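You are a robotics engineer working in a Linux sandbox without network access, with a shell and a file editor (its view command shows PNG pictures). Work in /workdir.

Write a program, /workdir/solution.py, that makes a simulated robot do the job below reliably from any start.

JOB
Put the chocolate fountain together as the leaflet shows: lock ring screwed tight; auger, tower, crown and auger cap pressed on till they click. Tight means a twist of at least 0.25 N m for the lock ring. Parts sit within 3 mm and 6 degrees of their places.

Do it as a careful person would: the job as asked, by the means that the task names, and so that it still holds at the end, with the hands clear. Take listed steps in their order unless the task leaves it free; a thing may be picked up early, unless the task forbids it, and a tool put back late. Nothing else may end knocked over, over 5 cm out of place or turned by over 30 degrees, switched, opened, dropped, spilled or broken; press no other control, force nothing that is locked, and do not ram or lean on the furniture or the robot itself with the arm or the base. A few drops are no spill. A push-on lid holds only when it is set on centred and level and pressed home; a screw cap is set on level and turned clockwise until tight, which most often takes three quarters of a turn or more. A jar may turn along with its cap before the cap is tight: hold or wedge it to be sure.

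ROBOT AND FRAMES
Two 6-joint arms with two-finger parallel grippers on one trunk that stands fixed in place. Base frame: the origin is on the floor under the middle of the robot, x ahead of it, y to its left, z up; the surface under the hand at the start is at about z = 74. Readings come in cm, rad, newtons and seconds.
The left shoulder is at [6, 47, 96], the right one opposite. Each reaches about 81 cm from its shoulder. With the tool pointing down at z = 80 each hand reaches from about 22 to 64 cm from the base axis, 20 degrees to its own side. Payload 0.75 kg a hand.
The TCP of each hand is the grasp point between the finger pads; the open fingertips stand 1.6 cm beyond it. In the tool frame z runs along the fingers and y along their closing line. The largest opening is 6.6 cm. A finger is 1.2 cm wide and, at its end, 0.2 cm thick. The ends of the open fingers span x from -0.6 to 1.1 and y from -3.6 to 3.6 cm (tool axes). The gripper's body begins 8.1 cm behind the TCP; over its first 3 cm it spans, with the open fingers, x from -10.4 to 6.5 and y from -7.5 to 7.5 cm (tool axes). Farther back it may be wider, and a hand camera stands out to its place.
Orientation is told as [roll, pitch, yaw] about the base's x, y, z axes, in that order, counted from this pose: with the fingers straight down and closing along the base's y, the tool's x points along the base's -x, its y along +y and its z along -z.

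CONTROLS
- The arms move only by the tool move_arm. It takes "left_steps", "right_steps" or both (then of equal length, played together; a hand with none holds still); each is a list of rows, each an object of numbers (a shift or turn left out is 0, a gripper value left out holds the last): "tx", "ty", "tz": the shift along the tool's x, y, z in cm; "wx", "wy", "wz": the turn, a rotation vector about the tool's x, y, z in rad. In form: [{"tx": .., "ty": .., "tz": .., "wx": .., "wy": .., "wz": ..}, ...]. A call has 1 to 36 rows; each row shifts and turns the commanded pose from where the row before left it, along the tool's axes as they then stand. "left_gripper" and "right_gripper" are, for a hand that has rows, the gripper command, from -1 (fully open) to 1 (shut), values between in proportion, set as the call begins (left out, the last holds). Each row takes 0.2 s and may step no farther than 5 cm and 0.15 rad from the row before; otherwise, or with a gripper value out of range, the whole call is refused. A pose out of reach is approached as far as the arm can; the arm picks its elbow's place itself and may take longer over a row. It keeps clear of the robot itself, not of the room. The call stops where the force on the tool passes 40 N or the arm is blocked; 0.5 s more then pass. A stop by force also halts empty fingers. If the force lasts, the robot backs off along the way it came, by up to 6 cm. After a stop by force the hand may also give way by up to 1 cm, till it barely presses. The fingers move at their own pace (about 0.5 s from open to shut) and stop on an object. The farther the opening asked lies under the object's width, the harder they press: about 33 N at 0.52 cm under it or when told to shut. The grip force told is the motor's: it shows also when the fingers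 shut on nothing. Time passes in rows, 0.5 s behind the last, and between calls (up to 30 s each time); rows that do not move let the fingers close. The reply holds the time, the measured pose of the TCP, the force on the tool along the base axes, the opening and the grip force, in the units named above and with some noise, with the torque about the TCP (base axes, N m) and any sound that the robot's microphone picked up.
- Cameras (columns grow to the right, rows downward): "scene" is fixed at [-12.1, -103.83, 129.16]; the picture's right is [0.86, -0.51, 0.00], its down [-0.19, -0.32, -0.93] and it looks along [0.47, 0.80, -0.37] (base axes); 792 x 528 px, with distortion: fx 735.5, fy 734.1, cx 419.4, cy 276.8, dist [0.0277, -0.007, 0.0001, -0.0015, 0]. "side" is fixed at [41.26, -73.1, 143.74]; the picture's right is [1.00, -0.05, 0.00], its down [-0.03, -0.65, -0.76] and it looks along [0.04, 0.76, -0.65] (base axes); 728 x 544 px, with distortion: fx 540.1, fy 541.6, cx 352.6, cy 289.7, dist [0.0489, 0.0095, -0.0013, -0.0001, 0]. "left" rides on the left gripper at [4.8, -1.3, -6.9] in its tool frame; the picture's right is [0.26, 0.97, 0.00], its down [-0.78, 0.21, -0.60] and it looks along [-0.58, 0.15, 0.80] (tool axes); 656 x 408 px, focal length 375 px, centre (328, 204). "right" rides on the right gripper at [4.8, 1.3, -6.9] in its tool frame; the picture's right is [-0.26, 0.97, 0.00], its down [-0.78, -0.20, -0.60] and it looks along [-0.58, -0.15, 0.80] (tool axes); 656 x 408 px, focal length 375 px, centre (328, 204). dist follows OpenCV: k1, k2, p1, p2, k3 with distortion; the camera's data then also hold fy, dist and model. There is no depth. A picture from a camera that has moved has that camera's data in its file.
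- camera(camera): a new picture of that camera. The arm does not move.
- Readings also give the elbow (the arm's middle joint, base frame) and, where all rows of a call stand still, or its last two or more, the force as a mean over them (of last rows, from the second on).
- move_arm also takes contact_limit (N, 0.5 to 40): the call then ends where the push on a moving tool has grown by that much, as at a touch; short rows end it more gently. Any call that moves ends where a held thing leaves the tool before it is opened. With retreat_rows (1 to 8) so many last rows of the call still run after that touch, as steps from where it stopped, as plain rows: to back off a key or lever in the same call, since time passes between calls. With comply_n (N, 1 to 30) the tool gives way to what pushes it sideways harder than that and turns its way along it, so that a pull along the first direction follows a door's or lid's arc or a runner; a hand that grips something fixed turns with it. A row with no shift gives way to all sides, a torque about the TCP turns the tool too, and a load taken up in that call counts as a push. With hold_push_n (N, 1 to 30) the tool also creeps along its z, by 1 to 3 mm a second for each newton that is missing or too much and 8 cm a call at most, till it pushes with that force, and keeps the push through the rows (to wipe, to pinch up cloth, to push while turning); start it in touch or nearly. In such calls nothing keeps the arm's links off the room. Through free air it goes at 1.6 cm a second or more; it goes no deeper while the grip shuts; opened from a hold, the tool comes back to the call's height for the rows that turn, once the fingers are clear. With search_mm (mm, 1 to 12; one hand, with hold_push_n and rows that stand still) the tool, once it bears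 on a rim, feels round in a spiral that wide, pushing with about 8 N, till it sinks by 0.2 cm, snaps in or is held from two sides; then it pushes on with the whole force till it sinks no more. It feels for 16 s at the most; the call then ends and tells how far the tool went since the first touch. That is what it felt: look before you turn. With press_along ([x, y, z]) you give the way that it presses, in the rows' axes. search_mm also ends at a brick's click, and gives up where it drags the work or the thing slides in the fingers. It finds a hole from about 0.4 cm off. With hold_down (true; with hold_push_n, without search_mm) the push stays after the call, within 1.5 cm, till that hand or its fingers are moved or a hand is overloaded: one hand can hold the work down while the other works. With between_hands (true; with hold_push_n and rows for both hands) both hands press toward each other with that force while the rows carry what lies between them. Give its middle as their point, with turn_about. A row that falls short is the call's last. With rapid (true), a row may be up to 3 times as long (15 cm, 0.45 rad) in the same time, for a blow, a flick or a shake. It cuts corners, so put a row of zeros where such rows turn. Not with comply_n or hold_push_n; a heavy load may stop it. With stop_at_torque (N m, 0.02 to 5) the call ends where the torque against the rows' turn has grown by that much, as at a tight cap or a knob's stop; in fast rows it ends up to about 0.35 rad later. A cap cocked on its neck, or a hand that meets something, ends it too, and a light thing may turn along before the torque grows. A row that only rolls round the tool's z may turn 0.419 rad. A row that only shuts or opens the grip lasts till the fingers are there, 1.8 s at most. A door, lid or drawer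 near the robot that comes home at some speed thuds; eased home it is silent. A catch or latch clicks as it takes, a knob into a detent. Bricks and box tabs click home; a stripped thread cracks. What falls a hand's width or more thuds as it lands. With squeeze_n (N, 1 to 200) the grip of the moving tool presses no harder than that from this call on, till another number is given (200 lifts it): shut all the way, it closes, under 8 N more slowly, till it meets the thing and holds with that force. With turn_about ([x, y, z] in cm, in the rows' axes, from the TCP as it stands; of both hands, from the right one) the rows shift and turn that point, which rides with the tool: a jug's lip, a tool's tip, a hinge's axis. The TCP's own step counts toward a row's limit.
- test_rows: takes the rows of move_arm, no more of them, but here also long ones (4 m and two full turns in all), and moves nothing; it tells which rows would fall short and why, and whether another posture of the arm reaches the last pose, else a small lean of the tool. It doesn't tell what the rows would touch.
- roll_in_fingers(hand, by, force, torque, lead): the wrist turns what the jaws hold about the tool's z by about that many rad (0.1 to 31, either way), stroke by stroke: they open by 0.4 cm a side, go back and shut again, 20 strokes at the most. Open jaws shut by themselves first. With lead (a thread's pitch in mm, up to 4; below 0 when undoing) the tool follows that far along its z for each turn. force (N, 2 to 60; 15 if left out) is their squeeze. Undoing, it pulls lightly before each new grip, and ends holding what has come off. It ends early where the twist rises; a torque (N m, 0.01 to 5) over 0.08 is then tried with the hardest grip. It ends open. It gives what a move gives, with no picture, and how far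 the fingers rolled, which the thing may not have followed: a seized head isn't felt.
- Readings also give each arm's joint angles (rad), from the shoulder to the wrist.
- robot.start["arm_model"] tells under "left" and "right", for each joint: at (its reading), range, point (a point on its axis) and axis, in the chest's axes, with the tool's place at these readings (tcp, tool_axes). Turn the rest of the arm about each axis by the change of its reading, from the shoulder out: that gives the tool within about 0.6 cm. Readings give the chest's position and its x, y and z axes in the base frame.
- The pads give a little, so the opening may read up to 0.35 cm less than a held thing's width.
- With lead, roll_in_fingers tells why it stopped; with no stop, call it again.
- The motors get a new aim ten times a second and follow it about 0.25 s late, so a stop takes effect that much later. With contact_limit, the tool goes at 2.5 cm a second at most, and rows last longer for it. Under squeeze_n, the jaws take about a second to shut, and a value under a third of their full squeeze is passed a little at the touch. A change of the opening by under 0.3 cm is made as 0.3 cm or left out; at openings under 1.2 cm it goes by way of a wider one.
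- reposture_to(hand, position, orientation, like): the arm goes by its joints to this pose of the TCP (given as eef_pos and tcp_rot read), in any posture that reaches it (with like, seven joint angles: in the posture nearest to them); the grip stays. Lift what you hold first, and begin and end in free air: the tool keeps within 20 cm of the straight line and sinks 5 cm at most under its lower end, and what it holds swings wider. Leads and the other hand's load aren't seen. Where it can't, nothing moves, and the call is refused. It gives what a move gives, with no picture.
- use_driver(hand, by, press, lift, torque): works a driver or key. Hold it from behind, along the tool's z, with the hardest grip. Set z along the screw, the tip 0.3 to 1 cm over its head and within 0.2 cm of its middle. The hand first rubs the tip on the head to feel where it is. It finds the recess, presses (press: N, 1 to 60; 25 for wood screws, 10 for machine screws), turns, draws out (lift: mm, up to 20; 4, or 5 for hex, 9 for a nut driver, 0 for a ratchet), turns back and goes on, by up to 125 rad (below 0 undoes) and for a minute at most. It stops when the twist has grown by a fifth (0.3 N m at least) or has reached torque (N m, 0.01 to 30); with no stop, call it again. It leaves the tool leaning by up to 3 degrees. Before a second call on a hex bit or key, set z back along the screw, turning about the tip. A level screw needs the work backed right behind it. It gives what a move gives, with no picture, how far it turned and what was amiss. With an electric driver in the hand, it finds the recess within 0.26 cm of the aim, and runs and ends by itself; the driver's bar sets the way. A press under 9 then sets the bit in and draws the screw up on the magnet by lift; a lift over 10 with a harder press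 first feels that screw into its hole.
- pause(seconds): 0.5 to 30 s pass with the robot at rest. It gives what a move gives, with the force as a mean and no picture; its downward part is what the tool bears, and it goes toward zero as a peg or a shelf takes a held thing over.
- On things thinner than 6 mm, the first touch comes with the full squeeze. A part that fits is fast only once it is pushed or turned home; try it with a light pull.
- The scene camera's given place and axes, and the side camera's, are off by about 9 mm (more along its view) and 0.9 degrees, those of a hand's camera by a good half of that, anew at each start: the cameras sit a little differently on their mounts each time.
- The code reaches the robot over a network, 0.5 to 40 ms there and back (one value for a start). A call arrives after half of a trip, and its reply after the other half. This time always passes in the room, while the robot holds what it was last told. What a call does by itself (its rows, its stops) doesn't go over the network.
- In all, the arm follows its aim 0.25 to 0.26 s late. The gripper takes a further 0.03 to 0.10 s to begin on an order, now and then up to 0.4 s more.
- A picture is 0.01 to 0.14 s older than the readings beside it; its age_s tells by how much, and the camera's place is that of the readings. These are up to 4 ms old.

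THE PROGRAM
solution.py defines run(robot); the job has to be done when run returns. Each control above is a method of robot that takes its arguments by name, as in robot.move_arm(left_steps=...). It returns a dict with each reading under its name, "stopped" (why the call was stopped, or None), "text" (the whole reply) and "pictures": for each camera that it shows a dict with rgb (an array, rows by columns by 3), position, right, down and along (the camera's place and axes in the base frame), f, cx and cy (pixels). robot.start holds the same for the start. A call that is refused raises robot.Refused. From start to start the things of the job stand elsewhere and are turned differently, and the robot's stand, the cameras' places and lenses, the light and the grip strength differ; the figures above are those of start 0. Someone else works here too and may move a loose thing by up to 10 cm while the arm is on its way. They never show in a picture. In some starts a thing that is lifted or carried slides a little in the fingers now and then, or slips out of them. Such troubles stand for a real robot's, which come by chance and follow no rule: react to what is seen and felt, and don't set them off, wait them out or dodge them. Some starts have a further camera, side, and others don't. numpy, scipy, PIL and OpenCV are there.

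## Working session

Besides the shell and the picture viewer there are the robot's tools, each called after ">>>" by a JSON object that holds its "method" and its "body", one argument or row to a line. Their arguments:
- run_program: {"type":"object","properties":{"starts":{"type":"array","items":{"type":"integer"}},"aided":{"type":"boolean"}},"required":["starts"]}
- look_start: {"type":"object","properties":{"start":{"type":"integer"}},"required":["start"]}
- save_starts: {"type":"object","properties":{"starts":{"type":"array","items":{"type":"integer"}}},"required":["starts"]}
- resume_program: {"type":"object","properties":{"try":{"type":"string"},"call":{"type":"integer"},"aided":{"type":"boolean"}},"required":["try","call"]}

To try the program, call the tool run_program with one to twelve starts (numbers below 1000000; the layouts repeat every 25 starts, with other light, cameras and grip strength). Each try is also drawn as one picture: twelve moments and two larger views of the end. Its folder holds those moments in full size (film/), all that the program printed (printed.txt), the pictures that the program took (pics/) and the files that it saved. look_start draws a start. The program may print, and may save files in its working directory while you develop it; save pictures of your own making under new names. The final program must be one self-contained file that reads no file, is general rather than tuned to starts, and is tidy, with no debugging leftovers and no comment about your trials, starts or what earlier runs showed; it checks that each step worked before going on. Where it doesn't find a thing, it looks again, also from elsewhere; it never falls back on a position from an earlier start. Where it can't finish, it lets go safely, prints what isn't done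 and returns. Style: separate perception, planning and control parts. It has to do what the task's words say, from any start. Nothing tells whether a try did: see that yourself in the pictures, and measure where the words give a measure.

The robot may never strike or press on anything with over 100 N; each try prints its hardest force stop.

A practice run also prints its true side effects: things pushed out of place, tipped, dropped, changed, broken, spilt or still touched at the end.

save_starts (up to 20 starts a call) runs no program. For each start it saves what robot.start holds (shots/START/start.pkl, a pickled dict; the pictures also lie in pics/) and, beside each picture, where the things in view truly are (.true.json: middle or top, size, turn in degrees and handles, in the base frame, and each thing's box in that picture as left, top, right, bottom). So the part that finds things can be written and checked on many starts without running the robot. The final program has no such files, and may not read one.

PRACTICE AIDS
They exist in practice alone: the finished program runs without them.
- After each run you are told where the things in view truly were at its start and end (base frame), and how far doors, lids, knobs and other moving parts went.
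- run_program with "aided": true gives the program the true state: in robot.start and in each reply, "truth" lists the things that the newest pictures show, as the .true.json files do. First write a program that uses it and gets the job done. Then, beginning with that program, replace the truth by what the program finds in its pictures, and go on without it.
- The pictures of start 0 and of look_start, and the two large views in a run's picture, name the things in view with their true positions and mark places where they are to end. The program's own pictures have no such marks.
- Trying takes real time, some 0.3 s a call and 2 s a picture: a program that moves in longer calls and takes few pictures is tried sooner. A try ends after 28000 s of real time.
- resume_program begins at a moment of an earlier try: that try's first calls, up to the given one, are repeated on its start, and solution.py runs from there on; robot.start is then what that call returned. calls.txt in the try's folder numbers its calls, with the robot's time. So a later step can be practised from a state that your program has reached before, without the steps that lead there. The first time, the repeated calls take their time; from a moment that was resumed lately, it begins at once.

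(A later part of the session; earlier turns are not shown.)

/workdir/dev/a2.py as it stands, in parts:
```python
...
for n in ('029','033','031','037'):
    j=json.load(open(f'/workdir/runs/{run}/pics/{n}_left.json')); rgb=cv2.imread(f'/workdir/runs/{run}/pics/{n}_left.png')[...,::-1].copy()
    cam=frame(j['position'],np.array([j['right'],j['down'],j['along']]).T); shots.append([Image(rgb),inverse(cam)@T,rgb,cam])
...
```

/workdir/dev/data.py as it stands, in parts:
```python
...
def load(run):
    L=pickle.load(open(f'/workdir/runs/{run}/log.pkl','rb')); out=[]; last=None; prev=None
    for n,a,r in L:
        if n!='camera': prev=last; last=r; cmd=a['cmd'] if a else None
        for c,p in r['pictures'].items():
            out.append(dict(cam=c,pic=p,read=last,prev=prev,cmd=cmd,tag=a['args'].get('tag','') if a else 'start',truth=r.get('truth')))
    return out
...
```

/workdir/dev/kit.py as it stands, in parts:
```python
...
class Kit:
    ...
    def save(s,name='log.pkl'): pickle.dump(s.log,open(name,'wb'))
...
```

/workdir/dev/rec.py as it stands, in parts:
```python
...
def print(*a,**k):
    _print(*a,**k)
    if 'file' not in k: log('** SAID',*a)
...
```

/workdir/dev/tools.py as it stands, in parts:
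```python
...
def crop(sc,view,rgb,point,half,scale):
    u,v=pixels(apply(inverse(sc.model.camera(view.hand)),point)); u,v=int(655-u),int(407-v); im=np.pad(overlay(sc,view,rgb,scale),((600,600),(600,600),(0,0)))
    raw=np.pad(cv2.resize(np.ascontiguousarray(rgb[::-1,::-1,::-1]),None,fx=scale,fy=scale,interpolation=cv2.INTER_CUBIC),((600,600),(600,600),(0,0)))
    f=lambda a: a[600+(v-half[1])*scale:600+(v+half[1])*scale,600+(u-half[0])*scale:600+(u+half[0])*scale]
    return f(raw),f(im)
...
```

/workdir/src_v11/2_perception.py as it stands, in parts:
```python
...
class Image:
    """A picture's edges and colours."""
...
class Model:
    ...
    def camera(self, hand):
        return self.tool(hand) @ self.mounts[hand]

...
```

>>> {"method": "run_program", "body": {
  "starts": [92,91,100,102,103,106,107,109,110,112,113,114]
}}

```text
start 92: the program ran to its end; ended at 4795 s after 5888 calls; force stops 0; side effects: none; picture: runs/060_start92/film.png
truly, at the start (base frame, cm): fountain base middle [34.1, 8.0, 79.0], turned -10.0 degrees; fountain basin middle [36.8, 40.5, 76.0], turned -176.0 degrees; sealing ring middle [57.1, 30.1, 74.4], turned 104.0 degrees; large tier middle [39.1, -13.0, 75.8], turned 99.0 degrees; medium tier middle [52.7, 6.7, 75.5], turned 103.0 degrees; small tier middle [34.9, -29.1, 75.3], turned -113.0 degrees; lock ring middle [34.4, 24.3, 74.7], turned -76.0 degrees; auger middle [60.1, 43.4, 82.8], turned 54.0 degrees; fountain tower middle [52.1, -29.0, 76.2], turned -23.0 degrees; fountain crown middle [52.4, -14.3, 75.3], turned -93.0 degrees; auger cap middle [49.2, 43.8, 74.9], turned 102.0 degrees; auger block middle [60.1, 43.4, 74.9], turned -126.0 degrees; fountain leaflet middle [77.1,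 0.2, 87.3], turned -75.0 degrees
truly, at the end (base frame, cm): fountain base middle [25.0, 27.2, 78.8], turned -116.0 degrees; fountain basin middle [25.1, 27.2, 82.9], turned 48.0 degrees; sealing ring middle [24.8, 27.6, 80.9], turned -49.0 degrees; large tier middle [39.1, -13.0, 75.8], turned 99.0 degrees; medium tier middle [52.7, 6.7, 75.5], turned 103.0 degrees; small tier middle [34.9, -29.1, 75.3], turned -113.0 degrees; lock ring middle [24.8, 27.3, 82.5], turned 27.0 degrees; auger middle [60.1, 43.4, 82.8], turned 54.0 degrees; fountain tower middle [52.1, -29.0, 76.2], turned -23.0 degrees; fountain crown middle [52.4, -14.3, 75.3], turned -93.0 degrees; auger cap middle [49.2, 43.8, 74.9], turned 102.0 degrees; basket slat middle [43.5, -40.7, 76.4], turned 0.0 degrees; basket slat middle [43.5, -43.9, 76.4], turned 0.0 degrees; basket slat middle [43.5, -47.1, 76.4], turned 0.0 degrees; basket slat middle [43.5, -50.3, 76.4], turned 0.0 degrees; slat block middle [43.5, -45.5, 74.9], turned -90.0 degrees
lock ring: the lock ring is not home
lock ring: the lock ring is not home
lock ring: the lock ring is not home
lock ring: the lock ring is not home
lock ring: the lock ring has slipped out of the fingers
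lock ring: the lock ring has slipped out of the fingers
lock ring: the lock ring is not home
lock ring: the lock ring is not home
lock ring: the lock ring is not home
lock ring: the lock ring is not home
lock ring: the lock ring is not home
lock ring: the lock ring is not home
lock ring: the lock ring is not home
lock ring: the lock ring is not home
Not put on: lock ring, auger, tower, large tier, medium tier, small tier, crown, auger cap

start 91: the program ran to its end; ended at 705 s after 716 calls; force stops 0; side effects: none; picture: runs/060_start91/film.png
truly, at the start (base frame, cm): fountain base middle [50.8, 8.5, 79.0], turned 7.0 degrees; fountain basin middle [37.0, 31.0, 76.0], turned 80.0 degrees; sealing ring middle [51.9, 33.0, 74.4], turned -147.0 degrees; large tier middle [34.0, -16.0, 75.8], turned 99.0 degrees; medium tier middle [51.0, -9.3, 75.5], turned 9.0 degrees; small tier middle [38.1, -36.2, 75.3], turned -11.0 degrees; lock ring middle [56.8, 41.7, 74.7], turned -162.0 degrees; auger middle [47.7, 46.2, 82.8], turned 78.0 degrees; fountain tower middle [48.7, -30.7, 76.2], turned 89.0 degrees; fountain crown middle [35.9, -1.8, 75.3], turned 67.0 degrees; auger cap middle [32.4, 12.8, 74.9], turned -1.0 degrees; auger block middle [47.7, 46.2, 74.9], turned -102.0 degrees
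truly, at the end (base frame, cm): fountain base middle [50.8, 8.6, 79.0], turned 8.0 degrees; fountain basin middle [50.8, 8.7, 82.2], turned 64.0 degrees; sealing ring middle [50.9, 8.6, 81.0], turned -169.0 degrees; large tier middle [50.8, 8.7, 86.5], turned 60.0 degrees; medium tier middle [50.8, 8.6, 90.2], turned 15.0 degrees; small tier middle [50.8, 8.7, 93.7], turned 148.0 degrees; lock ring middle [50.8, 8.6, 82.1], turned 60.0 degrees; auger middle [50.8, 8.6, 90.9], turned 39.0 degrees; fountain tower middle [50.8, 8.6, 89.6], turned -128.0 degrees; fountain crown middle [50.8, 8.6, 96.7], turned 86.0 degrees; auger cap middle [50.8, 8.6, 99.1], turned 35.0 degrees; basket slat middle [43.5, -45.7, 76.4], turned 0.0 degrees; basket slat middle [43.5, -48.9, 76.4], turned 0.0 degrees; basket slat middle [43.5, -52.1, 76.4], turned 0.0 degrees; slat block middle [43.5, -50.5, 74.9], turned -90.0 degrees; basket slat middle [43.5, -55.3, 76.4], turned 0.0 degrees
sealing ring: the sealing ring has slipped out of the fingers
sealing ring: the sealing ring has slipped out of the fingers
small tier: the small tier needs another grip to reach its seat
The fountain is put together.

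start 100: the program ran to its end; ended at 646 s after 651 calls; force stops 0; side effects: none; picture: runs/060_start100/film.png
truly, at the start (base frame, cm): fountain base middle [46.5, 5.0, 79.0], turned -90.0 degrees; fountain basin middle [39.7, 26.4, 76.0], turned -85.0 degrees; sealing ring middle [65.2, 22.1, 74.4], turned 129.0 degrees; large tier middle [36.8, -15.9, 75.8], turned 98.0 degrees; medium tier middle [52.9, -12.1, 75.5], turned -83.0 degrees; small tier middle [33.9, -33.1, 75.3], turned -45.0 degrees; lock ring middle [47.6, 48.0, 74.7], turned -170.0 degrees; auger middle [61.3, 36.9, 82.8], turned 74.0 degrees; fountain tower middle [46.5, -34.3, 76.2], turned -166.0 degrees; fountain crown middle [65.4, -32.5, 75.3], turned -178.0 degrees; auger cap middle [53.7, 20.4, 74.9], turned 37.0 degrees; auger block middle [61.3, 36.9, 74.9], turned -106.0 degrees; fountain leaflet middle [73.8, -6.0, 87.3], turned -85.0 degrees; basket slat middle [43.5, -45.7, 76.4], turned 0.0 degrees
truly, at the end (base frame, cm): fountain base middle [46.4, 5.0, 79.0], turned -87.0 degrees; fountain basin middle [46.3, 4.9, 82.2], turned -94.0 degrees; sealing ring middle [46.4, 5.0, 81.0], turned 101.0 degrees; large tier middle [46.4, 5.0, 86.5], turned 75.0 degrees; medium tier middle [46.4, 5.0, 90.2], turned -61.0 degrees; small tier middle [46.4, 5.0, 93.7], turned 102.0 degrees; lock ring middle [46.4, 5.0, 82.1], turned 148.0 degrees; auger middle [46.4, 5.0, 90.9], turned 34.0 degrees; fountain tower middle [46.4, 5.0, 89.6], turned -117.0 degrees; fountain crown middle [46.4, 5.0, 96.7], turned -140.0 degrees; auger cap middle [46.4, 5.0, 99.1], turned 35.0 degrees; basket slat middle [43.5, -45.7, 76.4], turned 0.0 degrees; basket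 slat middle [43.5, -48.9, 76.4], turned 0.0 degrees; basket slat middle [43.5, -52.1, 76.4], turned 0.0 degrees; slat block middle [43.5, -50.5, 74.9], turned -90.0 degrees; basket slat middle [43.5, -55.3, 76.4], turned 0.0 degrees
The fountain is put together.

start 102: the program ran to its end; ended at 683 s after 693 calls; force stops 0; side effects: none; picture: runs/060_start102/film.png
truly, at the start (base frame, cm): fountain base middle [50.9, 5.9, 79.0], turned -73.0 degrees; fountain basin middle [35.7, 42.8, 76.0], turned 106.0 degrees; sealing ring middle [61.5, 29.4, 74.4], turned 16.0 degrees; large tier middle [32.0, -18.6, 75.8], turned -5.0 degrees; medium tier middle [49.8, -22.0, 75.5], turned 55.0 degrees; small tier middle [33.7, -32.8, 75.3], turned -150.0 degrees; lock ring middle [51.9, 30.4, 74.7], turned 143.0 degrees; auger middle [51.2, 41.9, 82.8], turned 85.0 degrees; fountain tower middle [64.9, -39.4, 76.2], turned 144.0 degrees; fountain crown middle [34.0, 5.6, 75.3], turned 24.0 degrees; auger cap middle [48.4, 20.0, 74.9], turned 36.0 degrees; auger block middle [51.2, 41.9, 74.9], turned -95.0 degrees; basket slat middle [43.5, -45.7, 76.4], turned 0.0 degrees
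truly, at the end (base frame, cm): fountain base middle [50.9, 5.9, 79.0], turned -59.0 degrees; fountain basin middle [50.9, 5.9, 82.2], turned 134.0 degrees; sealing ring middle [50.9, 5.8, 81.0], turned 54.0 degrees; large tier middle [50.9, 5.9, 86.5], turned -106.0 degrees; medium tier middle [50.9, 5.9, 90.2], turned 75.0 degrees; small tier middle [51.0, 5.9, 93.7], turned -11.0 degrees; lock ring middle [50.9, 5.9, 82.1], turned 96.0 degrees; auger middle [50.9, 5.9, 90.9], turned 37.0 degrees; fountain tower middle [50.9, 5.9, 89.6], turned -129.0 degrees; fountain crown middle [50.9, 5.9, 96.7], turned 42.0 degrees; auger cap middle [50.9, 5.9, 99.1], turned 27.0 degrees; basket slat middle [43.5, -45.7, 76.4], turned 0.0 degrees; basket slat middle [43.5, -48.9, 76.4], turned 0.0 degrees; basket slat middle [43.5, -52.1, 76.4], turned 0.0 degrees; slat block middle [43.5, -50.5, 74.9], turned -90.0 degrees; basket slat middle [43.5, -55.3, 76.4], turned 0.0 degrees
The fountain is put together.

start 103: the program ran to its end; ended at 618 s after 636 calls; force stops 0; side effects: none; picture: runs/060_start103/film.png
truly, at the start (base frame, cm): fountain base middle [46.3, 9.4, 79.0], turned -84.0 degrees; fountain basin middle [38.5, 28.0, 76.0], turned 90.0 degrees; sealing ring middle [59.3, 38.2, 74.4], turned -131.0 degrees; large tier middle [37.8, -15.6, 75.8], turned 70.0 degrees; medium tier middle [55.7, -8.1, 75.5], turned 0.0 degrees; small tier middle [36.9, -30.9, 75.3], turned -16.0 degrees; lock ring middle [59.0, 24.4, 74.7], turned 101.0 degrees; auger middle [39.4, 45.1, 82.8], turned 72.0 degrees; fountain tower middle [50.5, -30.4, 76.2], turned -176.0 degrees; fountain crown middle [72.3, -21.2, 75.3], turned 43.0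 degrees; auger cap middle [48.1, 50.3, 74.9], turned 69.0 degrees; auger block middle [39.4, 45.1, 74.9], turned -108.0 degrees
truly, at the end (base frame, cm): fountain base middle [46.3, 9.8, 79.0], turned -93.0 degrees; fountain basin middle [46.3, 9.9, 82.2], turned 74.0 degrees; sealing ring middle [46.3, 9.8, 81.0], turned 167.0 degrees; large tier middle [46.3, 9.7, 86.5], turned 90.0 degrees; medium tier middle [46.3, 9.9, 90.2], turned 11.0 degrees; small tier middle [46.3, 9.8, 93.7], turned -7.0 degrees; lock ring middle [46.3, 9.8, 82.1], turned 70.0 degrees; auger middle [46.3, 9.8, 90.9], turned 34.0 degrees; fountain tower middle [46.3, 9.8, 89.6], turned -123.0 degrees; fountain crown middle [46.3, 9.8, 96.7], turned 83.0 degrees; auger cap middle [46.3, 9.8, 99.1], turned 25.0 degrees; auger block middle [39.4, 45.1, 74.9], turned -108.0 degrees; basket slat middle [43.5, -45.7, 76.4], turned 0.0 degrees; basket slat middle [43.5, -48.9, 76.4], turned 0.0 degrees; basket slat middle [43.5, -52.1, 76.4], turned 0.0 degrees; slat block middle [43.5, -50.5, 74.9], turned -90.0 degrees
The fountain is put together.

start 106: the program ran to its end; ended at 642 s after 650 calls; force stops 0; side effects: none; picture: runs/060_start106/film.png
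truly, at the start (base frame, cm): fountain base middle [47.0, 7.0, 79.0], turned -136.0 degrees; fountain basin middle [36.9, 31.9, 76.0], turned 83.0 degrees; sealing ring middle [71.8, 35.3, 74.4], turned -30.0 degrees; large tier middle [30.8, -19.3, 75.8], turned 10.0 degrees; medium tier middle [58.1, -12.7, 75.5], turned -3.0 degrees; small tier middle [31.9, -35.5, 75.3], turned 80.0 degrees; lock ring middle [52.6, 23.8, 74.7], turned -146.0 degrees; auger middle [52.9, 45.7, 82.8], turned 80.0 degrees; fountain tower middle [49.1, -33.0, 76.2], turned 28.0 degrees; fountain crown middle [62.8, -26.1, 75.3], turned 66.0 degrees; auger cap middle [61.7, 35.2, 74.9], turned 45.0 degrees; auger block middle [52.9, 45.7, 74.9], turned -100.0 degrees; basket slat middle [43.5, -45.7, 76.4], turned 0.0 degrees
truly, at the end (base frame, cm): fountain base middle [46.9, 7.0, 79.0], turned -137.0 degrees; fountain basin middle [46.9, 7.0, 82.2], turned 73.0 degrees; sealing ring middle [46.9, 7.1, 81.0], turned -57.0 degrees; large tier middle [46.9, 7.1, 86.5], turned -103.0 degrees; medium tier middle [46.9, 7.0, 90.2], turned 19.0 degrees; small tier middle [46.9, 7.0, 93.7], turned -121.0 degrees; lock ring middle [46.9, 7.0, 82.1], turned -165.0 degrees; auger middle [46.9, 7.0, 90.9], turned 35.0 degrees; fountain tower middle [46.9, 7.0, 89.6], turned -127.0 degrees; fountain crown middle [46.9, 7.0, 96.7], turned 100.0 degrees; auger cap middle [46.9, 7.0, 99.1], turned 16.0 degrees; basket slat middle [43.5, -45.7, 76.4], turned 0.0 degrees; basket slat middle [43.5, -48.9, 76.4], turned 0.0 degrees; basket slat middle [43.5, -52.1, 76.4], turned 0.0 degrees; slat block middle [43.5, -50.5, 74.9], turned -90.0 degrees; basket slat middle [43.5, -55.3, 76.4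], turned 0.0 degrees
The fountain is put together.

start 107: the program ran to its end; ended at 635 s after 631 calls; force stops 0; side effects: none; picture: runs/060_start107/film.png
truly, at the start (base frame, cm): fountain base middle [42.2, 5.5, 79.0], turned 175.0 degrees; fountain basin middle [38.0, 26.1, 76.0], turned 92.0 degrees; sealing ring middle [56.7, 9.6, 74.4], turned -48.0 degrees; large tier middle [36.4, -17.1, 75.8], turned 62.0 degrees; medium tier middle [54.3, -15.0, 75.5], turned -18.0 degrees; small tier middle [68.7, -25.1, 75.3], turned 151.0 degrees; lock ring middle [35.3, 41.1, 74.7], turned -176.0 degrees; auger middle [46.9, 45.0, 82.8], turned 64.0 degrees; fountain tower middle [39.8, -38.6, 76.2], turned 7.0 degrees; fountain crown middle [56.4, -0.2, 75.3], turned -61.0 degrees; auger cap middle [59.9, 40.3, 74.9], turned -166.0 degrees; auger block middle [46.9, 45.0, 74.9], turned -116.0 degrees
truly, at the end (base frame, cm): fountain base middle [42.2, 5.5, 79.0], turned 175.0 degrees; fountain basin middle [42.2, 5.6, 82.2], turned 69.0 degrees; sealing ring middle [42.3, 5.4, 81.0], turned -7.0 degrees; large tier middle [42.3, 5.5, 86.5], turned 42.0 degrees; medium tier middle [42.2, 5.5, 90.2], turned 7.0 degrees; small tier middle [42.2, 5.5, 93.7], turned -168.0 degrees; lock ring middle [42.2, 5.5, 82.1], turned 134.0 degrees; auger middle [42.2, 5.5, 90.9], turned 12.0 degrees; fountain tower middle [42.2, 5.5, 89.6], turned -113.0 degrees; fountain crown middle [42.2, 5.5, 96.7], turned -81.0 degrees; auger cap middle [42.2, 5.5, 99.1], turned 151.0 degrees; basket slat middle [43.5, -45.7, 76.4], turned 0.0 degrees; basket slat middle [43.5, -48.9, 76.4], turned 0.0 degrees; basket slat middle [43.5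, -52.1, 76.4], turned 0.0 degrees; slat block middle [43.5, -50.5, 74.9], turned -90.0 degrees; basket slat middle [43.5, -55.3, 76.4], turned 0.0 degrees
The fountain is put together.

start 109: the program ran to its end; ended at 633 s after 631 calls; force stops 0; side effects: none; picture: runs/060_start109/film.png
truly, at the start (base frame, cm): fountain base middle [37.4, 6.7, 79.0], turned 160.0 degrees; fountain basin middle [37.1, 28.0, 76.0], turned 86.0 degrees; sealing ring middle [53.6, 18.4, 74.4], turned -156.0 degrees; large tier middle [35.3, -15.9, 75.8], turned 78.0 degrees; medium tier middle [55.3, 0.2, 75.5], turned 1.0 degrees; small tier middle [36.5, -37.3, 75.3], turned 94.0 degrees; lock ring middle [69.5, 30.6, 74.7], turned 72.0 degrees; auger middle [61.9, 40.9, 82.8], turned 77.0 degrees; fountain tower middle [58.5, -35.7, 76.2], turned 15.0 degrees; fountain crown middle [55.6, -21.7, 75.3], turned -104.0 degrees; auger cap middle [43.7, 47.9, 74.9], turned 20.0 degrees
truly, at the end (base frame, cm): fountain base middle [37.3, 7.0, 79.0], turned 159.0 degrees; fountain basin middle [37.4, 7.1, 82.2], turned 69.0 degrees; sealing ring middle [37.3, 7.1, 81.0], turned -177.0 degrees; large tier middle [37.3, 7.1, 86.5], turned 61.0 degrees; medium tier middle [37.4, 7.1, 90.2], turned 2.0 degrees; small tier middle [37.4, 7.1, 93.7], turned 138.0 degrees; lock ring middle [37.3, 7.0, 82.1], turned -3.0 degrees; auger middle [37.3, 7.0, 90.9], turned 42.0 degrees; fountain tower middle [37.3, 7.0, 89.6], turned -158.0 degrees; fountain crown middle [37.3, 7.0, 96.7], turned -71.0 degrees; auger cap middle [37.3, 7.0, 99.1], turned -32.0 degrees; basket slat middle [43.5, -45.7, 76.4], turned 0.0 degrees; basket slat middle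 [43.5, -48.9, 76.4], turned 0.0 degrees; basket slat middle [43.5, -52.1, 76.4], turned 0.0 degrees; slat block middle [43.5, -50.5, 74.9], turned -90.0 degrees; basket slat middle [43.5, -55.3, 76.4], turned 0.0 degrees
The fountain is put together.

start 110: the program ran to its end; ended at 645 s after 629 calls; force stops 0; side effects: none; picture: runs/060_start110/film.png
truly, at the start (base frame, cm): fountain base middle [35.3, 7.7, 79.0], turned 136.0 degrees; fountain basin middle [36.5, 31.8, 76.0], turned 179.0 degrees; sealing ring middle [51.1, 14.2, 74.4], turned -135.0 degrees; large tier middle [35.2, -13.4, 75.8], turned 96.0 degrees; medium tier middle [56.6, -10.6, 75.5], turned 174.0 degrees; small tier middle [36.4, -35.0, 75.3], turned -137.0 degrees; lock ring middle [53.5, 3.5, 74.7], turned -149.0 degrees; auger middle [55.4, 39.4, 82.8], turned 90.0 degrees; fountain tower middle [55.0, -34.2, 76.2], turned 78.0 degrees; fountain crown middle [67.4, -26.4, 75.3], turned -133.0 degrees; auger cap middle [60.1, 12.0, 74.9], turned -177.0 degrees
truly, at the end (base frame, cm): fountain base middle [35.3, 7.7, 79.0], turned 136.0 degrees; fountain basin middle [35.4, 7.7, 82.2], turned 151.0 degrees; sealing ring middle [35.3, 7.7, 81.0], turned -87.0 degrees; large tier middle [35.2, 7.7, 86.5], turned 85.0 degrees; medium tier middle [35.3, 7.6, 90.2], turned -155.0 degrees; small tier middle [35.3, 7.7, 93.7], turned -88.0 degrees; lock ring middle [35.3, 7.7, 82.1], turned -118.0 degrees; auger middle [35.3, 7.7, 90.9], turned 52.0 degrees; fountain tower middle [35.3, 7.7, 89.6], turned -117.0 degrees; fountain crown middle [35.3, 7.7, 96.7], turned -87.0 degrees; auger cap middle [35.3, 7.7, 99.1], turned 158.0 degrees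; basket slat middle [43.5, -45.7, 76.4], turned 0.0 degrees; basket slat middle [43.5, -48.9, 76.4], turned 0.0 degrees; basket slat middle [43.5, -52.1, 76.4], turned 0.0 degrees; slat block middle [43.5, -50.5, 74.9], turned -90.0 degrees; basket slat middle [43.5, -55.3, 76.4], turned 0.0 degrees
The fountain is put together.

start 112: the program ran to its end; ended at 690 s after 658 calls; force stops 0; side effects: none; picture: runs/060_start112/film.png
truly, at the start (base frame, cm): fountain base middle [43.9, 13.7, 79.0], turned 79.0 degrees; fountain basin middle [36.8, 33.7, 76.0], turned 95.0 degrees; sealing ring middle [57.5, 24.7, 74.4], turned -82.0 degrees; large tier middle [34.5, -8.3, 75.8], turned 81.0 degrees; medium tier middle [54.8, -11.3, 75.5], turned -12.0 degrees; small tier middle [32.7, -33.5, 75.3], turned 95.0 degrees; lock ring middle [59.2, 6.9, 74.7], turned -48.0 degrees; auger middle [64.6, 32.4, 82.8], turned 102.0 degrees; fountain tower middle [64.4, -27.1, 76.2], turned 170.0 degrees; fountain crown middle [42.5, -27.9, 75.3], turned -128.0 degrees; auger cap middle [51.5, 27.0, 74.9], turned -155.0 degrees
truly, at the end (base frame, cm): fountain base middle [43.6, 13.9, 79.0], turned 79.0 degrees; fountain basin middle [43.6, 14.0, 82.2], turned 90.0 degrees; sealing ring middle [43.6, 13.9, 81.0], turned -124.0 degrees; large tier middle [43.6, 13.9, 86.5], turned 50.0 degrees; medium tier middle [43.6, 13.9, 90.2], turned 16.0 degrees; small tier middle [43.6, 13.9, 93.7], turned -113.0 degrees; lock ring middle [43.6, 13.9, 82.1], turned -50.0 degrees; auger middle [43.6, 13.9, 90.9], turned 78.0 degrees; fountain tower middle [43.6, 13.9, 89.6], turned -115.0 degrees; fountain crown middle [43.6, 13.9,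 96.7], turned -99.0 degrees; auger cap middle [43.6, 13.9, 99.1], turned 161.0 degrees; basket slat middle [43.5, -45.7, 76.4], turned 0.0 degrees; basket slat middle [43.5, -48.9, 76.4], turned 0.0 degrees; basket slat middle [43.5, -52.1, 76.4], turned 0.0 degrees; slat block middle [43.5, -50.5, 74.9], turned -90.0 degrees; basket slat middle [43.5, -55.3, 76.4], turned 0.0 degrees
auger cap: the auger cap is not where it was
The fountain is put together.

start 113: the program ran to its end; ended at 687 s after 661 calls; force stops 0; side effects: none; picture: runs/060_start113/film.png
truly, at the start (base frame, cm): fountain base middle [42.1, 5.7, 79.0], turned 57.0 degrees; fountain basin middle [36.7, 32.6, 76.0], turned -96.0 degrees; sealing ring middle [62.9, 44.7, 74.4], turned 74.0 degrees; large tier middle [34.5, -14.8, 75.8], turned 90.0 degrees; medium tier middle [50.3, -13.9, 75.5], turned 91.0 degrees; small tier middle [36.1, -32.6, 75.3], turned -157.0 degrees; lock ring middle [70.9, 33.4, 74.7], turned 150.0 degrees; auger middle [54.3, 34.8, 82.8], turned 111.0 degrees; fountain tower middle [52.1, -26.6, 76.2], turned 134.0 degrees; fountain crown middle [62.7, -39.0, 75.3], turned -99.0 degrees; auger cap middle [46.7, 49.4, 74.9], turned 60.0 degrees; auger block middle [54.3, 34.8, 74.9], turned -69.0 degrees; fountain leaflet middle [76.5, 5.4, 87.3], turned -85.0 degrees
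truly, at the end (base frame, cm): fountain base middle [42.1, 5.6, 79.0], turned 57.0 degrees; fountain basin middle [42.0, 5.7, 82.2], turned -110.0 degrees; sealing ring middle [42.1, 5.6, 81.0], turned 17.0 degrees; large tier middle [42.1, 5.6, 86.5], turned 55.0 degrees; medium tier middle [42.2, 5.7, 90.2], turned 103.0 degrees; small tier middle [42.1, 5.7, 93.7], turned -147.0 degrees; lock ring middle [42.1, 5.6, 82.1], turned 97.0 degrees; auger middle [42.1, 5.6, 90.9], turned 76.0 degrees; fountain tower middle [42.1, 5.6, 89.6], turned -120.0 degrees; fountain crown middle [42.1, 5.6, 96.7], turned 20.0 degrees; auger cap middle [42.1, 5.6, 99.1], turned 9.0 degrees; basket slat middle [43.5, -45.7, 76.4], turned 0.0 degrees; basket slat middle [43.5, -48.9, 76.4], turned 0.0 degrees; basket slat middle [43.5, -52.1, 76.4], turned 0.0 degrees; slat block middle [43.5, -50.5, 74.9], turned -90.0 degrees; basket slat middle [43.5, -55.3, 76.4], turned 0.0 degrees
The fountain is put together.

start 114: the program ran to its end; ended at 703 s after 678 calls; force stops 0; side effects: none; picture: runs/060_start114/film.png
truly, at the start (base frame, cm): fountain base middle [41.1, 5.9, 79.0], turned -172.0 degrees; fountain basin middle [36.6, 31.6, 76.0], turned 82.0 degrees; sealing ring middle [31.1, 49.4, 74.4], turned -8.0 degrees; large tier middle [35.5, -12.3, 75.8], turned 88.0 degrees; medium tier middle [53.2, -14.4, 75.5], turned -121.0 degrees; small tier middle [34.7, -28.1, 75.3], turned 108.0 degrees; lock ring middle [53.4, 22.9, 74.7], turned -97.0 degrees; auger middle [60.3, 37.2, 82.8], turned 75.0 degrees; fountain tower middle [36.0, -38.8, 76.2], turned -163.0 degrees; fountain crown middle [53.9, -31.3, 75.3], turned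 16.0 degrees; auger cap middle [51.3, 39.1, 74.9], turned -39.0 degrees; fountain leaflet middle [75.0, 4.6, 87.3], turned -81.0 degrees
truly, at the end (base frame, cm): fountain base middle [41.1, 6.0, 79.0], turned -174.0 degrees; fountain basin middle [41.0, 5.9, 82.2], turned 133.0 degrees; sealing ring middle [41.1, 5.9, 81.0], turned -24.0 degrees; large tier middle [41.1, 6.0, 86.5], turned 83.0 degrees; medium tier middle [41.1, 6.0, 90.2], turned -92.0 degrees; small tier middle [41.1, 6.0, 93.7], turned 107.0 degrees; lock ring middle [41.1, 6.0, 82.1], turned -119.0 degrees; auger middle [41.1, 6.0, 90.9], turned 41.0 degrees; fountain tower middle [41.1, 6.0, 89.6], turned -127.0 degrees; fountain crown middle [41.1, 6.0, 96.7], turned 72.0 degrees; auger cap middle [41.1, 6.0, 99.1], turned -84.0 degrees; basket slat middle [43.5, -45.7, 76.4], turned 0.0 degrees; basket slat middle [43.5, -48.9, 76.4], turned 0.0 degrees; basket slat middle [43.5, -52.1, 76.4], turned 0.0 degrees; slat block middle [43.5, -50.5, 74.9], turned -90.0 degrees; basket slat middle [43.5, -55.3, 76.4], turned 0.0 degrees
large tier: the right hand has lost its load
The fountain is put together.
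```

View /workdir/runs/060_start92/film.png

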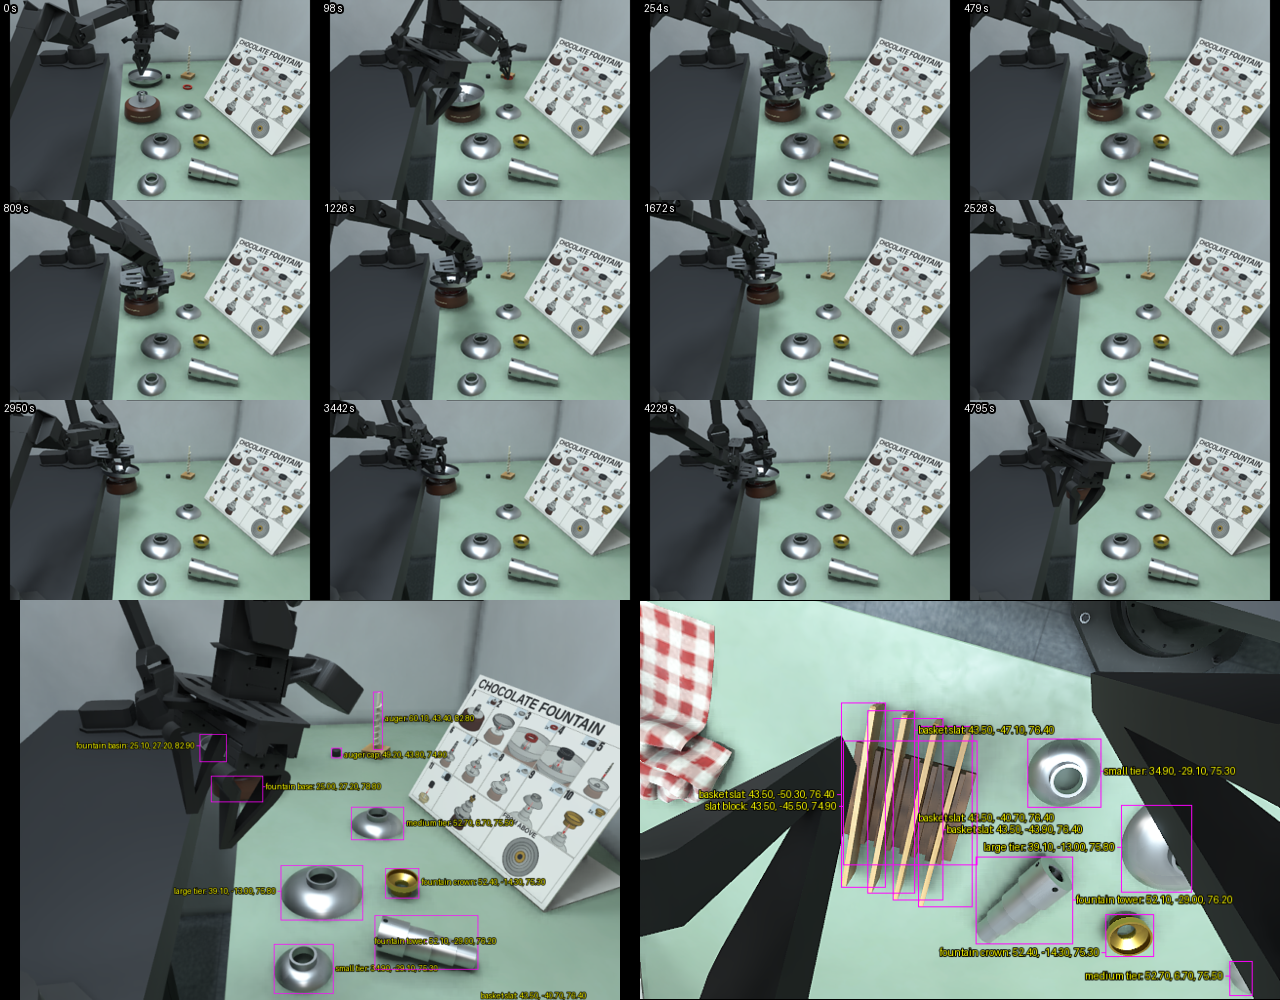

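```bash
cd /workdir; ls runs/060_start92/pics | wc -l; sed -n 60,300p runs/060_start92/calls.txt | awk '{printf "%s:%s%s ",$1,$2,substr($4,1,1)}'; echo; ls runs/060_start92/pics/*.png | head -140 | xargs -n1 basename | sed 's/_left.png/l/;s/_right.png/r/' | tr '\n' ' '
```

```text
3574
60:76.8c 61:76.9c 62:77.0c 63:77.9m 64:79.2m 65:79.3c 66:79.4c 67:80.8m 68:80.9c 69:81.0c 70:82.1m 71:83.7m 72:83.7c 73:83.8c 74:87.5r 75:89.0m 76:90.8r 77:91.9r 78:91.9c 79:93.2m 80:93.2c 81:94.4m 82:94.5c 83:95.3m 84:96.6m 85:98.2m 86:98.2c 87:99.6r 88:101.0r 89:101.1c 90:101.3c 91:103.8r 92:103.8c 93:104.0c 94:105.1m 95:105.1c 96:105.3c 97:107.6r 98:109.2r 99:111.9r 100:111.9c 101:112.1c 102:113.4m 103:113.4c 104:113.6c 105:113.8c 106:114.6m 107:116.0m 108:116.0c 109:116.2c 110:117.7m 111:117.7c 112:117.9c 113:118.9m 114:120.7m 115:120.7c 116:120.9c 117:124.1r 118:127.2r 119:129.0r 120:129.8m 121:131.0r 122:132.2r 123:132.2c 124:133.5m 125:133.5c 126:134.4m 127:135.6m 128:135.6c 129:136.5m 130:137.9m 131:139.5m 132:139.5c 133:140.9r 134:141.9r 135:142.9r 136:143.0c 137:143.2c 138:145.5r 139:145.5c 140:145.7c 141:146.8m 142:146.8c 143:147.0c 144:149.3r 145:150.9r 146:153.6r 147:153.6c 148:153.8c 149:155.1m 150:155.1c 151:155.3c 152:155.5c 153:157.2m 154:157.3c 155:157.5c 156:158.6m 157:160.4m 158:160.5c 159:160.7c 160:166.0r 161:167.3r 162:167.3c 163:168.9m 164:168.9c 165:170.3m 166:170.3c 167:171.3m 168:172.7m 169:175.0r 170:175.1c 171:175.2c 172:176.4m 173:183.7m 174:184.9m 175:184.9c 176:185.1c 177:186.1m 178:192.6m 179:192.6c 180:193.4m 181:194.2m 182:195.6m 183:196.6m 184:198.0m 185:199.2m 186:199.2c 187:199.4c 188:200.5m 189:201.2r 190:205.8m 191:205.9c 192:207.4m 193:208.4m 194:209.4m 195:210.7m 196:210.7c 197:210.9c 198:212.0m 199:212.8r 200:213.5m 201:213.5c 202:214.4m 203:215.8m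 204:216.8m 205:217.8m 206:218.9m 207:219.0c 208:219.2c 209:220.2m 210:221.0r 211:221.0c 212:221.9m 213:222.6m 214:224.1m 215:225.1m 216:226.0m 217:227.1m 218:227.2c 219:227.3c 220:228.4m 221:229.2r 222:229.2c 223:230.1m 224:231.6m 225:232.6m 226:233.5m 227:234.7m 228:234.7c 229:234.9c 230:235.9m 231:236.7r 232:237.5m 233:237.5c 234:239.0m 235:240.1m 236:241.2m 237:242.3m 238:242.4c 239:242.6c 240:243.7m 241:244.4r 242:245.2m 243:245.2c 244:246.8m 245:247.8m 246:248.8m 247:250.0m 248:250.0c 249:250.2c 250:251.2m 251:252.0r 252:252.1c 253:252.9m 254:253.6m 255:254.4m 256:255.8m 257:256.9m 258:257.8m 259:258.9m 260:258.9c 261:259.1c 262:260.2m 263:261.0r 264:261.9m 265:261.9c 266:263.5m 267:264.5m 268:265.6m 269:266.7m 270:266.8c 271:267.0c 272:268.1m 273:268.8r 274:269.6m 275:269.6c 276:271.2m 277:272.2m 278:273.3m 279:274.4m 280:274.5c 281:274.7c 282:275.8m 283:276.5r 284:277.3m 285:277.3c 286:278.1m 287:279.6m 288:280.6m 289:281.5m 290:282.7m 291:282.7c 292:282.9c 293:284.0m 294:284.8r 295:284.8c 296:285.8m 297:286.5m 298:287.9m 299:289.0m 300:289.9m 
000l 000r 000_scene.png 000_side.png 004l 007l 009l 011l 013l 016l 018l 020l 022r 025r 027r 029r 031r 034r 036r 038r 043l 046l 048l 051l 055l 056r 058l 059r 061l 062r 065l 066r 068l 069l 070r 073l 074r 077l 078r 081l 082r 088l 091l 093l 098l 1002l 1009l 1010r 1013l 101l 1021l 1022r 1025l 102r 1031l 1032r 1035l 1040l 1041r 1044l 1050l 1051r 1055l 105l 1061l 1062r 1065l 106r 1072l 1073r 1076l 1082l 1083r 1086r 1089l 108l 1091l 1093l 1095l 1098l 1099r 109r 1103l 1104r 1108l 1113l 1114r 1117l 1124l 1125r 1128l 1134l 1135r 1138l 1143l 1144r 1147l 114l 1153l 1154r 1157l 115r 1163l 1164r 1167l 1172l 1173r 1177l 117l 1182l 1183r 1187l 118l 1193l 1194r 1197l 119r 1204l 1205r 1208l 1214l 1215r 1218l 1224l 1225r 1228l 122l 1234l 1235r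 1238l 123r 1246l 1247r 1250l 1257l 1258r 125l 1261l 1267l 1268r 
```

```bash
cd /workdir; python - <<'E'
from PIL import Image, ImageDraw
import glob
fs=sorted([f for f in glob.glob('runs/060_start92/pics/*.png') if not f.split('/')[-1].startswith('000')],key=lambda f:int(f.split('/')[-1].split('_')[0]))
calls=[l.split() for l in open('runs/060_start92/calls.txt') if 'camera' in l]
m={int(c[0]):f for c,f in zip(calls,fs)}
sel=[155,159,166,170,171,175,176,179,186,187,196,197]
out=Image.new('RGB',(1640,1080))
for k,n in enumerate(sel):
    im=Image.open(m[n]).convert('RGB').crop((190,50,490,313)).resize((410,360),Image.LANCZOS)
    d=ImageDraw.Draw(im); d.text((5,5),f'call {n} '+m[n].split('/')[-1],fill='yellow')
    out.paste(im,((k%4)*410,(k//4)*360))
out.save('/tmp/r92.png')
E
cat > solution.py <<'E'
def run(robot):
    r = robot.start
    print("\n".join(l for l in r["text"].split("\n") if not l.startswith(("right", "chest"))))
    p = robot.camera(camera="right")
    for t in p.get("truth", []):
        if t["name"] in ("fountain base", "lock ring", "sealing ring", "fountain basin"):
            print(t["name"], t["centre"], t["yaw"], t["tilt"])
E
cp solution.py dev/probe.py
```

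```text
(no output)
```

View /tmp/r92.png

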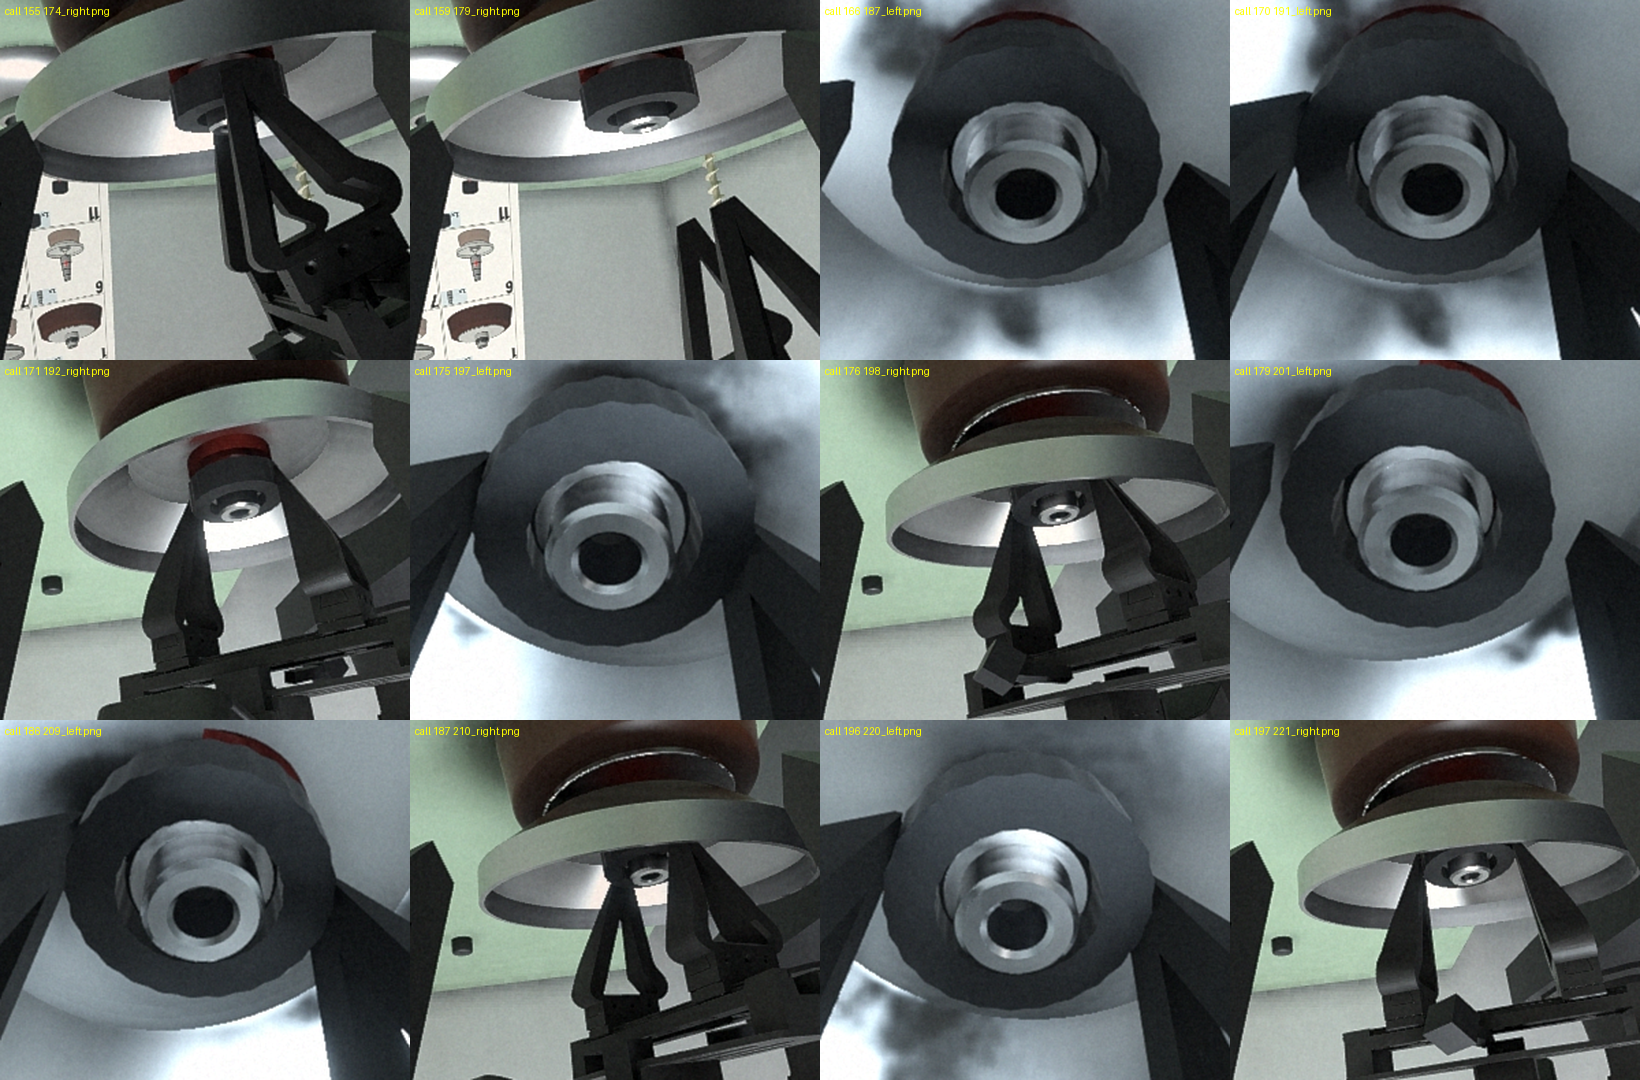

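>>> {"method": "resume_program", "body": {
  "try": "060_start92",
  "call": 172,
  "aided": true
}}

```text
start 92: the program ran to its end; ended at 176 s after 1 calls; force stops 0; side effects: cf lock is still touched; picture: runs/061_start92/film.png
truly, at the start (base frame, cm): fountain base middle [34.1, 8.0, 79.0], turned -10.0 degrees; fountain basin middle [36.8, 40.5, 76.0], turned -176.0 degrees; sealing ring middle [57.1, 30.1, 74.4], turned 104.0 degrees; large tier middle [39.1, -13.0, 75.8], turned 99.0 degrees; medium tier middle [52.7, 6.7, 75.5], turned 103.0 degrees; small tier middle [34.9, -29.1, 75.3], turned -113.0 degrees; lock ring middle [34.4, 24.3, 74.7], turned -76.0 degrees; auger middle [60.1, 43.4, 82.8], turned 54.0 degrees; fountain tower middle [52.1, -29.0, 76.2], turned -23.0 degrees; fountain crown middle [52.4, -14.3, 75.3], turned -93.0 degrees; auger cap middle [49.2, 43.8, 74.9], turned 102.0 degrees; auger block middle [60.1, 43.4, 74.9], turned -126.0 degrees; fountain leaflet middle [77.1, 0.2, 87.3], turned -75.0 degrees
truly, at the end (base frame, cm): fountain base middle [34.1, 8.0, 79.0], turned -10.0 degrees; fountain basin middle [34.2, 8.1, 82.2], turned 162.0 degrees; sealing ring middle [34.2, 8.0, 81.0], turned 68.0 degrees; large tier middle [39.1, -13.0, 75.8], turned 99.0 degrees; medium tier middle [52.7, 6.7, 75.5], turned 103.0 degrees; small tier middle [34.9, -29.1, 75.3], turned -113.0 degrees; lock ring middle [34.1, 8.0, 82.7], turned -85.0 degrees; auger middle [60.1, 43.4, 82.8], turned 54.0 degrees; fountain tower middle [52.1, -29.0, 76.2], turned -23.0 degrees; fountain crown middle [52.4, -14.3, 75.3], turned -93.0 degrees; auger cap middle [49.2, 43.8, 74.9], turned 102.0 degrees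; basket slat middle [43.5, -40.7, 76.4], turned 0.0 degrees; basket slat middle [43.5, -43.9, 76.4], turned 0.0 degrees; fountain leaflet middle [77.1, 0.2, 87.3], turned -75.0 degrees; slat block middle [43.5, -45.5, 74.9], turned -90.0 degrees; basket slat middle [43.5, -47.1, 76.4], turned 0.0 degrees
t: 176.4
left_eef_pos: [34.01, 7.46, 84.04]
left_tcp_rot: [-0.054, -0.035, -0.899]
left_contact_force: [-0.1, 1.7, 6.1]
left_wrist_torque: [0.01, 0.03, -0.04]
left_width: 4.83
left_finger_force: 30.5
left_joint angles: [0.932, 0.571, 0.0, 1.489, 0.061, 1.047, 0.003]
left_elbow: [18.62, 30.0, 117.99]
left joints allow a turn about the tool's z of: [2.967, -2.967]
fountain base [34.1, 8.0, 79.0] -10.0 0
fountain basin [34.2, 8.1, 82.2] 162.0 0
sealing ring [34.2, 8.0, 81.0] 68.0 0
lock ring [34.1, 8.0, 82.7] -85.0 0
```

>>> {"method": "resume_program", "body": {
  "try": "060_start92",
  "call": 184,
  "aided": true
}}

```text
start 92: the program ran to its end; ended at 198 s after 1 calls; force stops 0; side effects: cf lock is still touched; picture: runs/062_start92/film.png
truly, at the start (base frame, cm): fountain base middle [34.1, 8.0, 79.0], turned -10.0 degrees; fountain basin middle [36.8, 40.5, 76.0], turned -176.0 degrees; sealing ring middle [57.1, 30.1, 74.4], turned 104.0 degrees; large tier middle [39.1, -13.0, 75.8], turned 99.0 degrees; medium tier middle [52.7, 6.7, 75.5], turned 103.0 degrees; small tier middle [34.9, -29.1, 75.3], turned -113.0 degrees; lock ring middle [34.4, 24.3, 74.7], turned -76.0 degrees; auger middle [60.1, 43.4, 82.8], turned 54.0 degrees; fountain tower middle [52.1, -29.0, 76.2], turned -23.0 degrees; fountain crown middle [52.4, -14.3, 75.3], turned -93.0 degrees; auger cap middle [49.2, 43.8, 74.9], turned 102.0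 degrees; auger block middle [60.1, 43.4, 74.9], turned -126.0 degrees; fountain leaflet middle [77.1, 0.2, 87.3], turned -75.0 degrees
truly, at the end (base frame, cm): fountain base middle [34.0, 8.3, 79.0], turned -48.0 degrees; fountain basin middle [34.2, 8.5, 83.0], turned 118.0 degrees; sealing ring middle [33.8, 8.4, 81.1], turned 21.0 degrees; large tier middle [39.1, -13.0, 75.8], turned 99.0 degrees; medium tier middle [52.7, 6.7, 75.5], turned 103.0 degrees; small tier middle [34.9, -29.1, 75.3], turned -113.0 degrees; lock ring middle [34.0, 8.3, 82.7], turned 96.0 degrees; auger middle [60.1, 43.4, 82.8], turned 54.0 degrees; fountain tower middle [52.1, -29.0, 76.2], turned -23.0 degrees; fountain crown middle [52.4, -14.3, 75.3], turned -93.0 degrees; auger cap middle [49.2, 43.8, 74.9], turned 102.0 degrees; basket slat middle [43.5, -40.7, 76.4], turned 0.0 degrees; basket slat middle [43.5, -43.9, 76.4], turned 0.0 degrees; fountain leaflet middle [77.1, 0.2, 87.3], turned -75.0 degrees; slat block middle [43.5, -45.5, 74.9], turned -90.0 degrees; basket slat middle [43.5, -47.1, 76.4], turned 0.0 degrees
t: 198.0
left_eef_pos: [33.85, 7.88, 84.14]
left_tcp_rot: [-0.059, 0.005, -0.436]
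left_contact_force: [-0.5, 2.6, -0.2]
left_wrist_torque: [0.0, -0.08, -0.56]
left_width: 4.83
left_finger_force: 30.2
left_joint angles: [0.929, 0.562, 0.0, 1.497, 0.063, 1.058, 0.463]
left_elbow: [18.62, 30.1, 118.19]
left joints allow a turn about the tool's z of: [3.491, -2.443]
stopped in row 3 (left hand): the torque grew by the amount asked; the commanded pose is now the measured one
fountain base [34.0, 8.3, 79.0] -48.0 0
fountain basin [34.2, 8.5, 83.0] 118.0 9
sealing ring [33.8, 8.4, 81.1] 21.0 15
lock ring [34.0, 8.3, 82.7] 96.0 3
```

```bash
cd /workdir; cp dev/final_v11.py solution.py
```

```text
(no output)
```

```bash
cd /workdir; python - <<'E'
import pickle
L=pickle.load(open('runs/058_start67/log.pkl','rb'))
c=[k for n,k,r in L if 'stop_at_torque' in k][0]
open('solution.py','w').write('''
C=%r
def run(robot):
    rows=C["left_steps"]
    for i in range(0,len(rows),4):
        r=robot.move_arm(left_steps=rows[i:i+4],stop_at_torque=0.2)
        p=robot.camera(camera="right"); robot.camera(camera="scene")
        print(r["t"],r["left_eef_pos"],r["left_contact_force"],r["left_wrist_torque"][2],r["stopped"],[(t["name"][-6:],t["centre"][2],t["yaw"],t["tilt"]) for t in p["truth"] if t["name"] in ("fountain base","lock ring","sealing ring","fountain basin")])
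'''%c)
E
```

```text
(no output)
```

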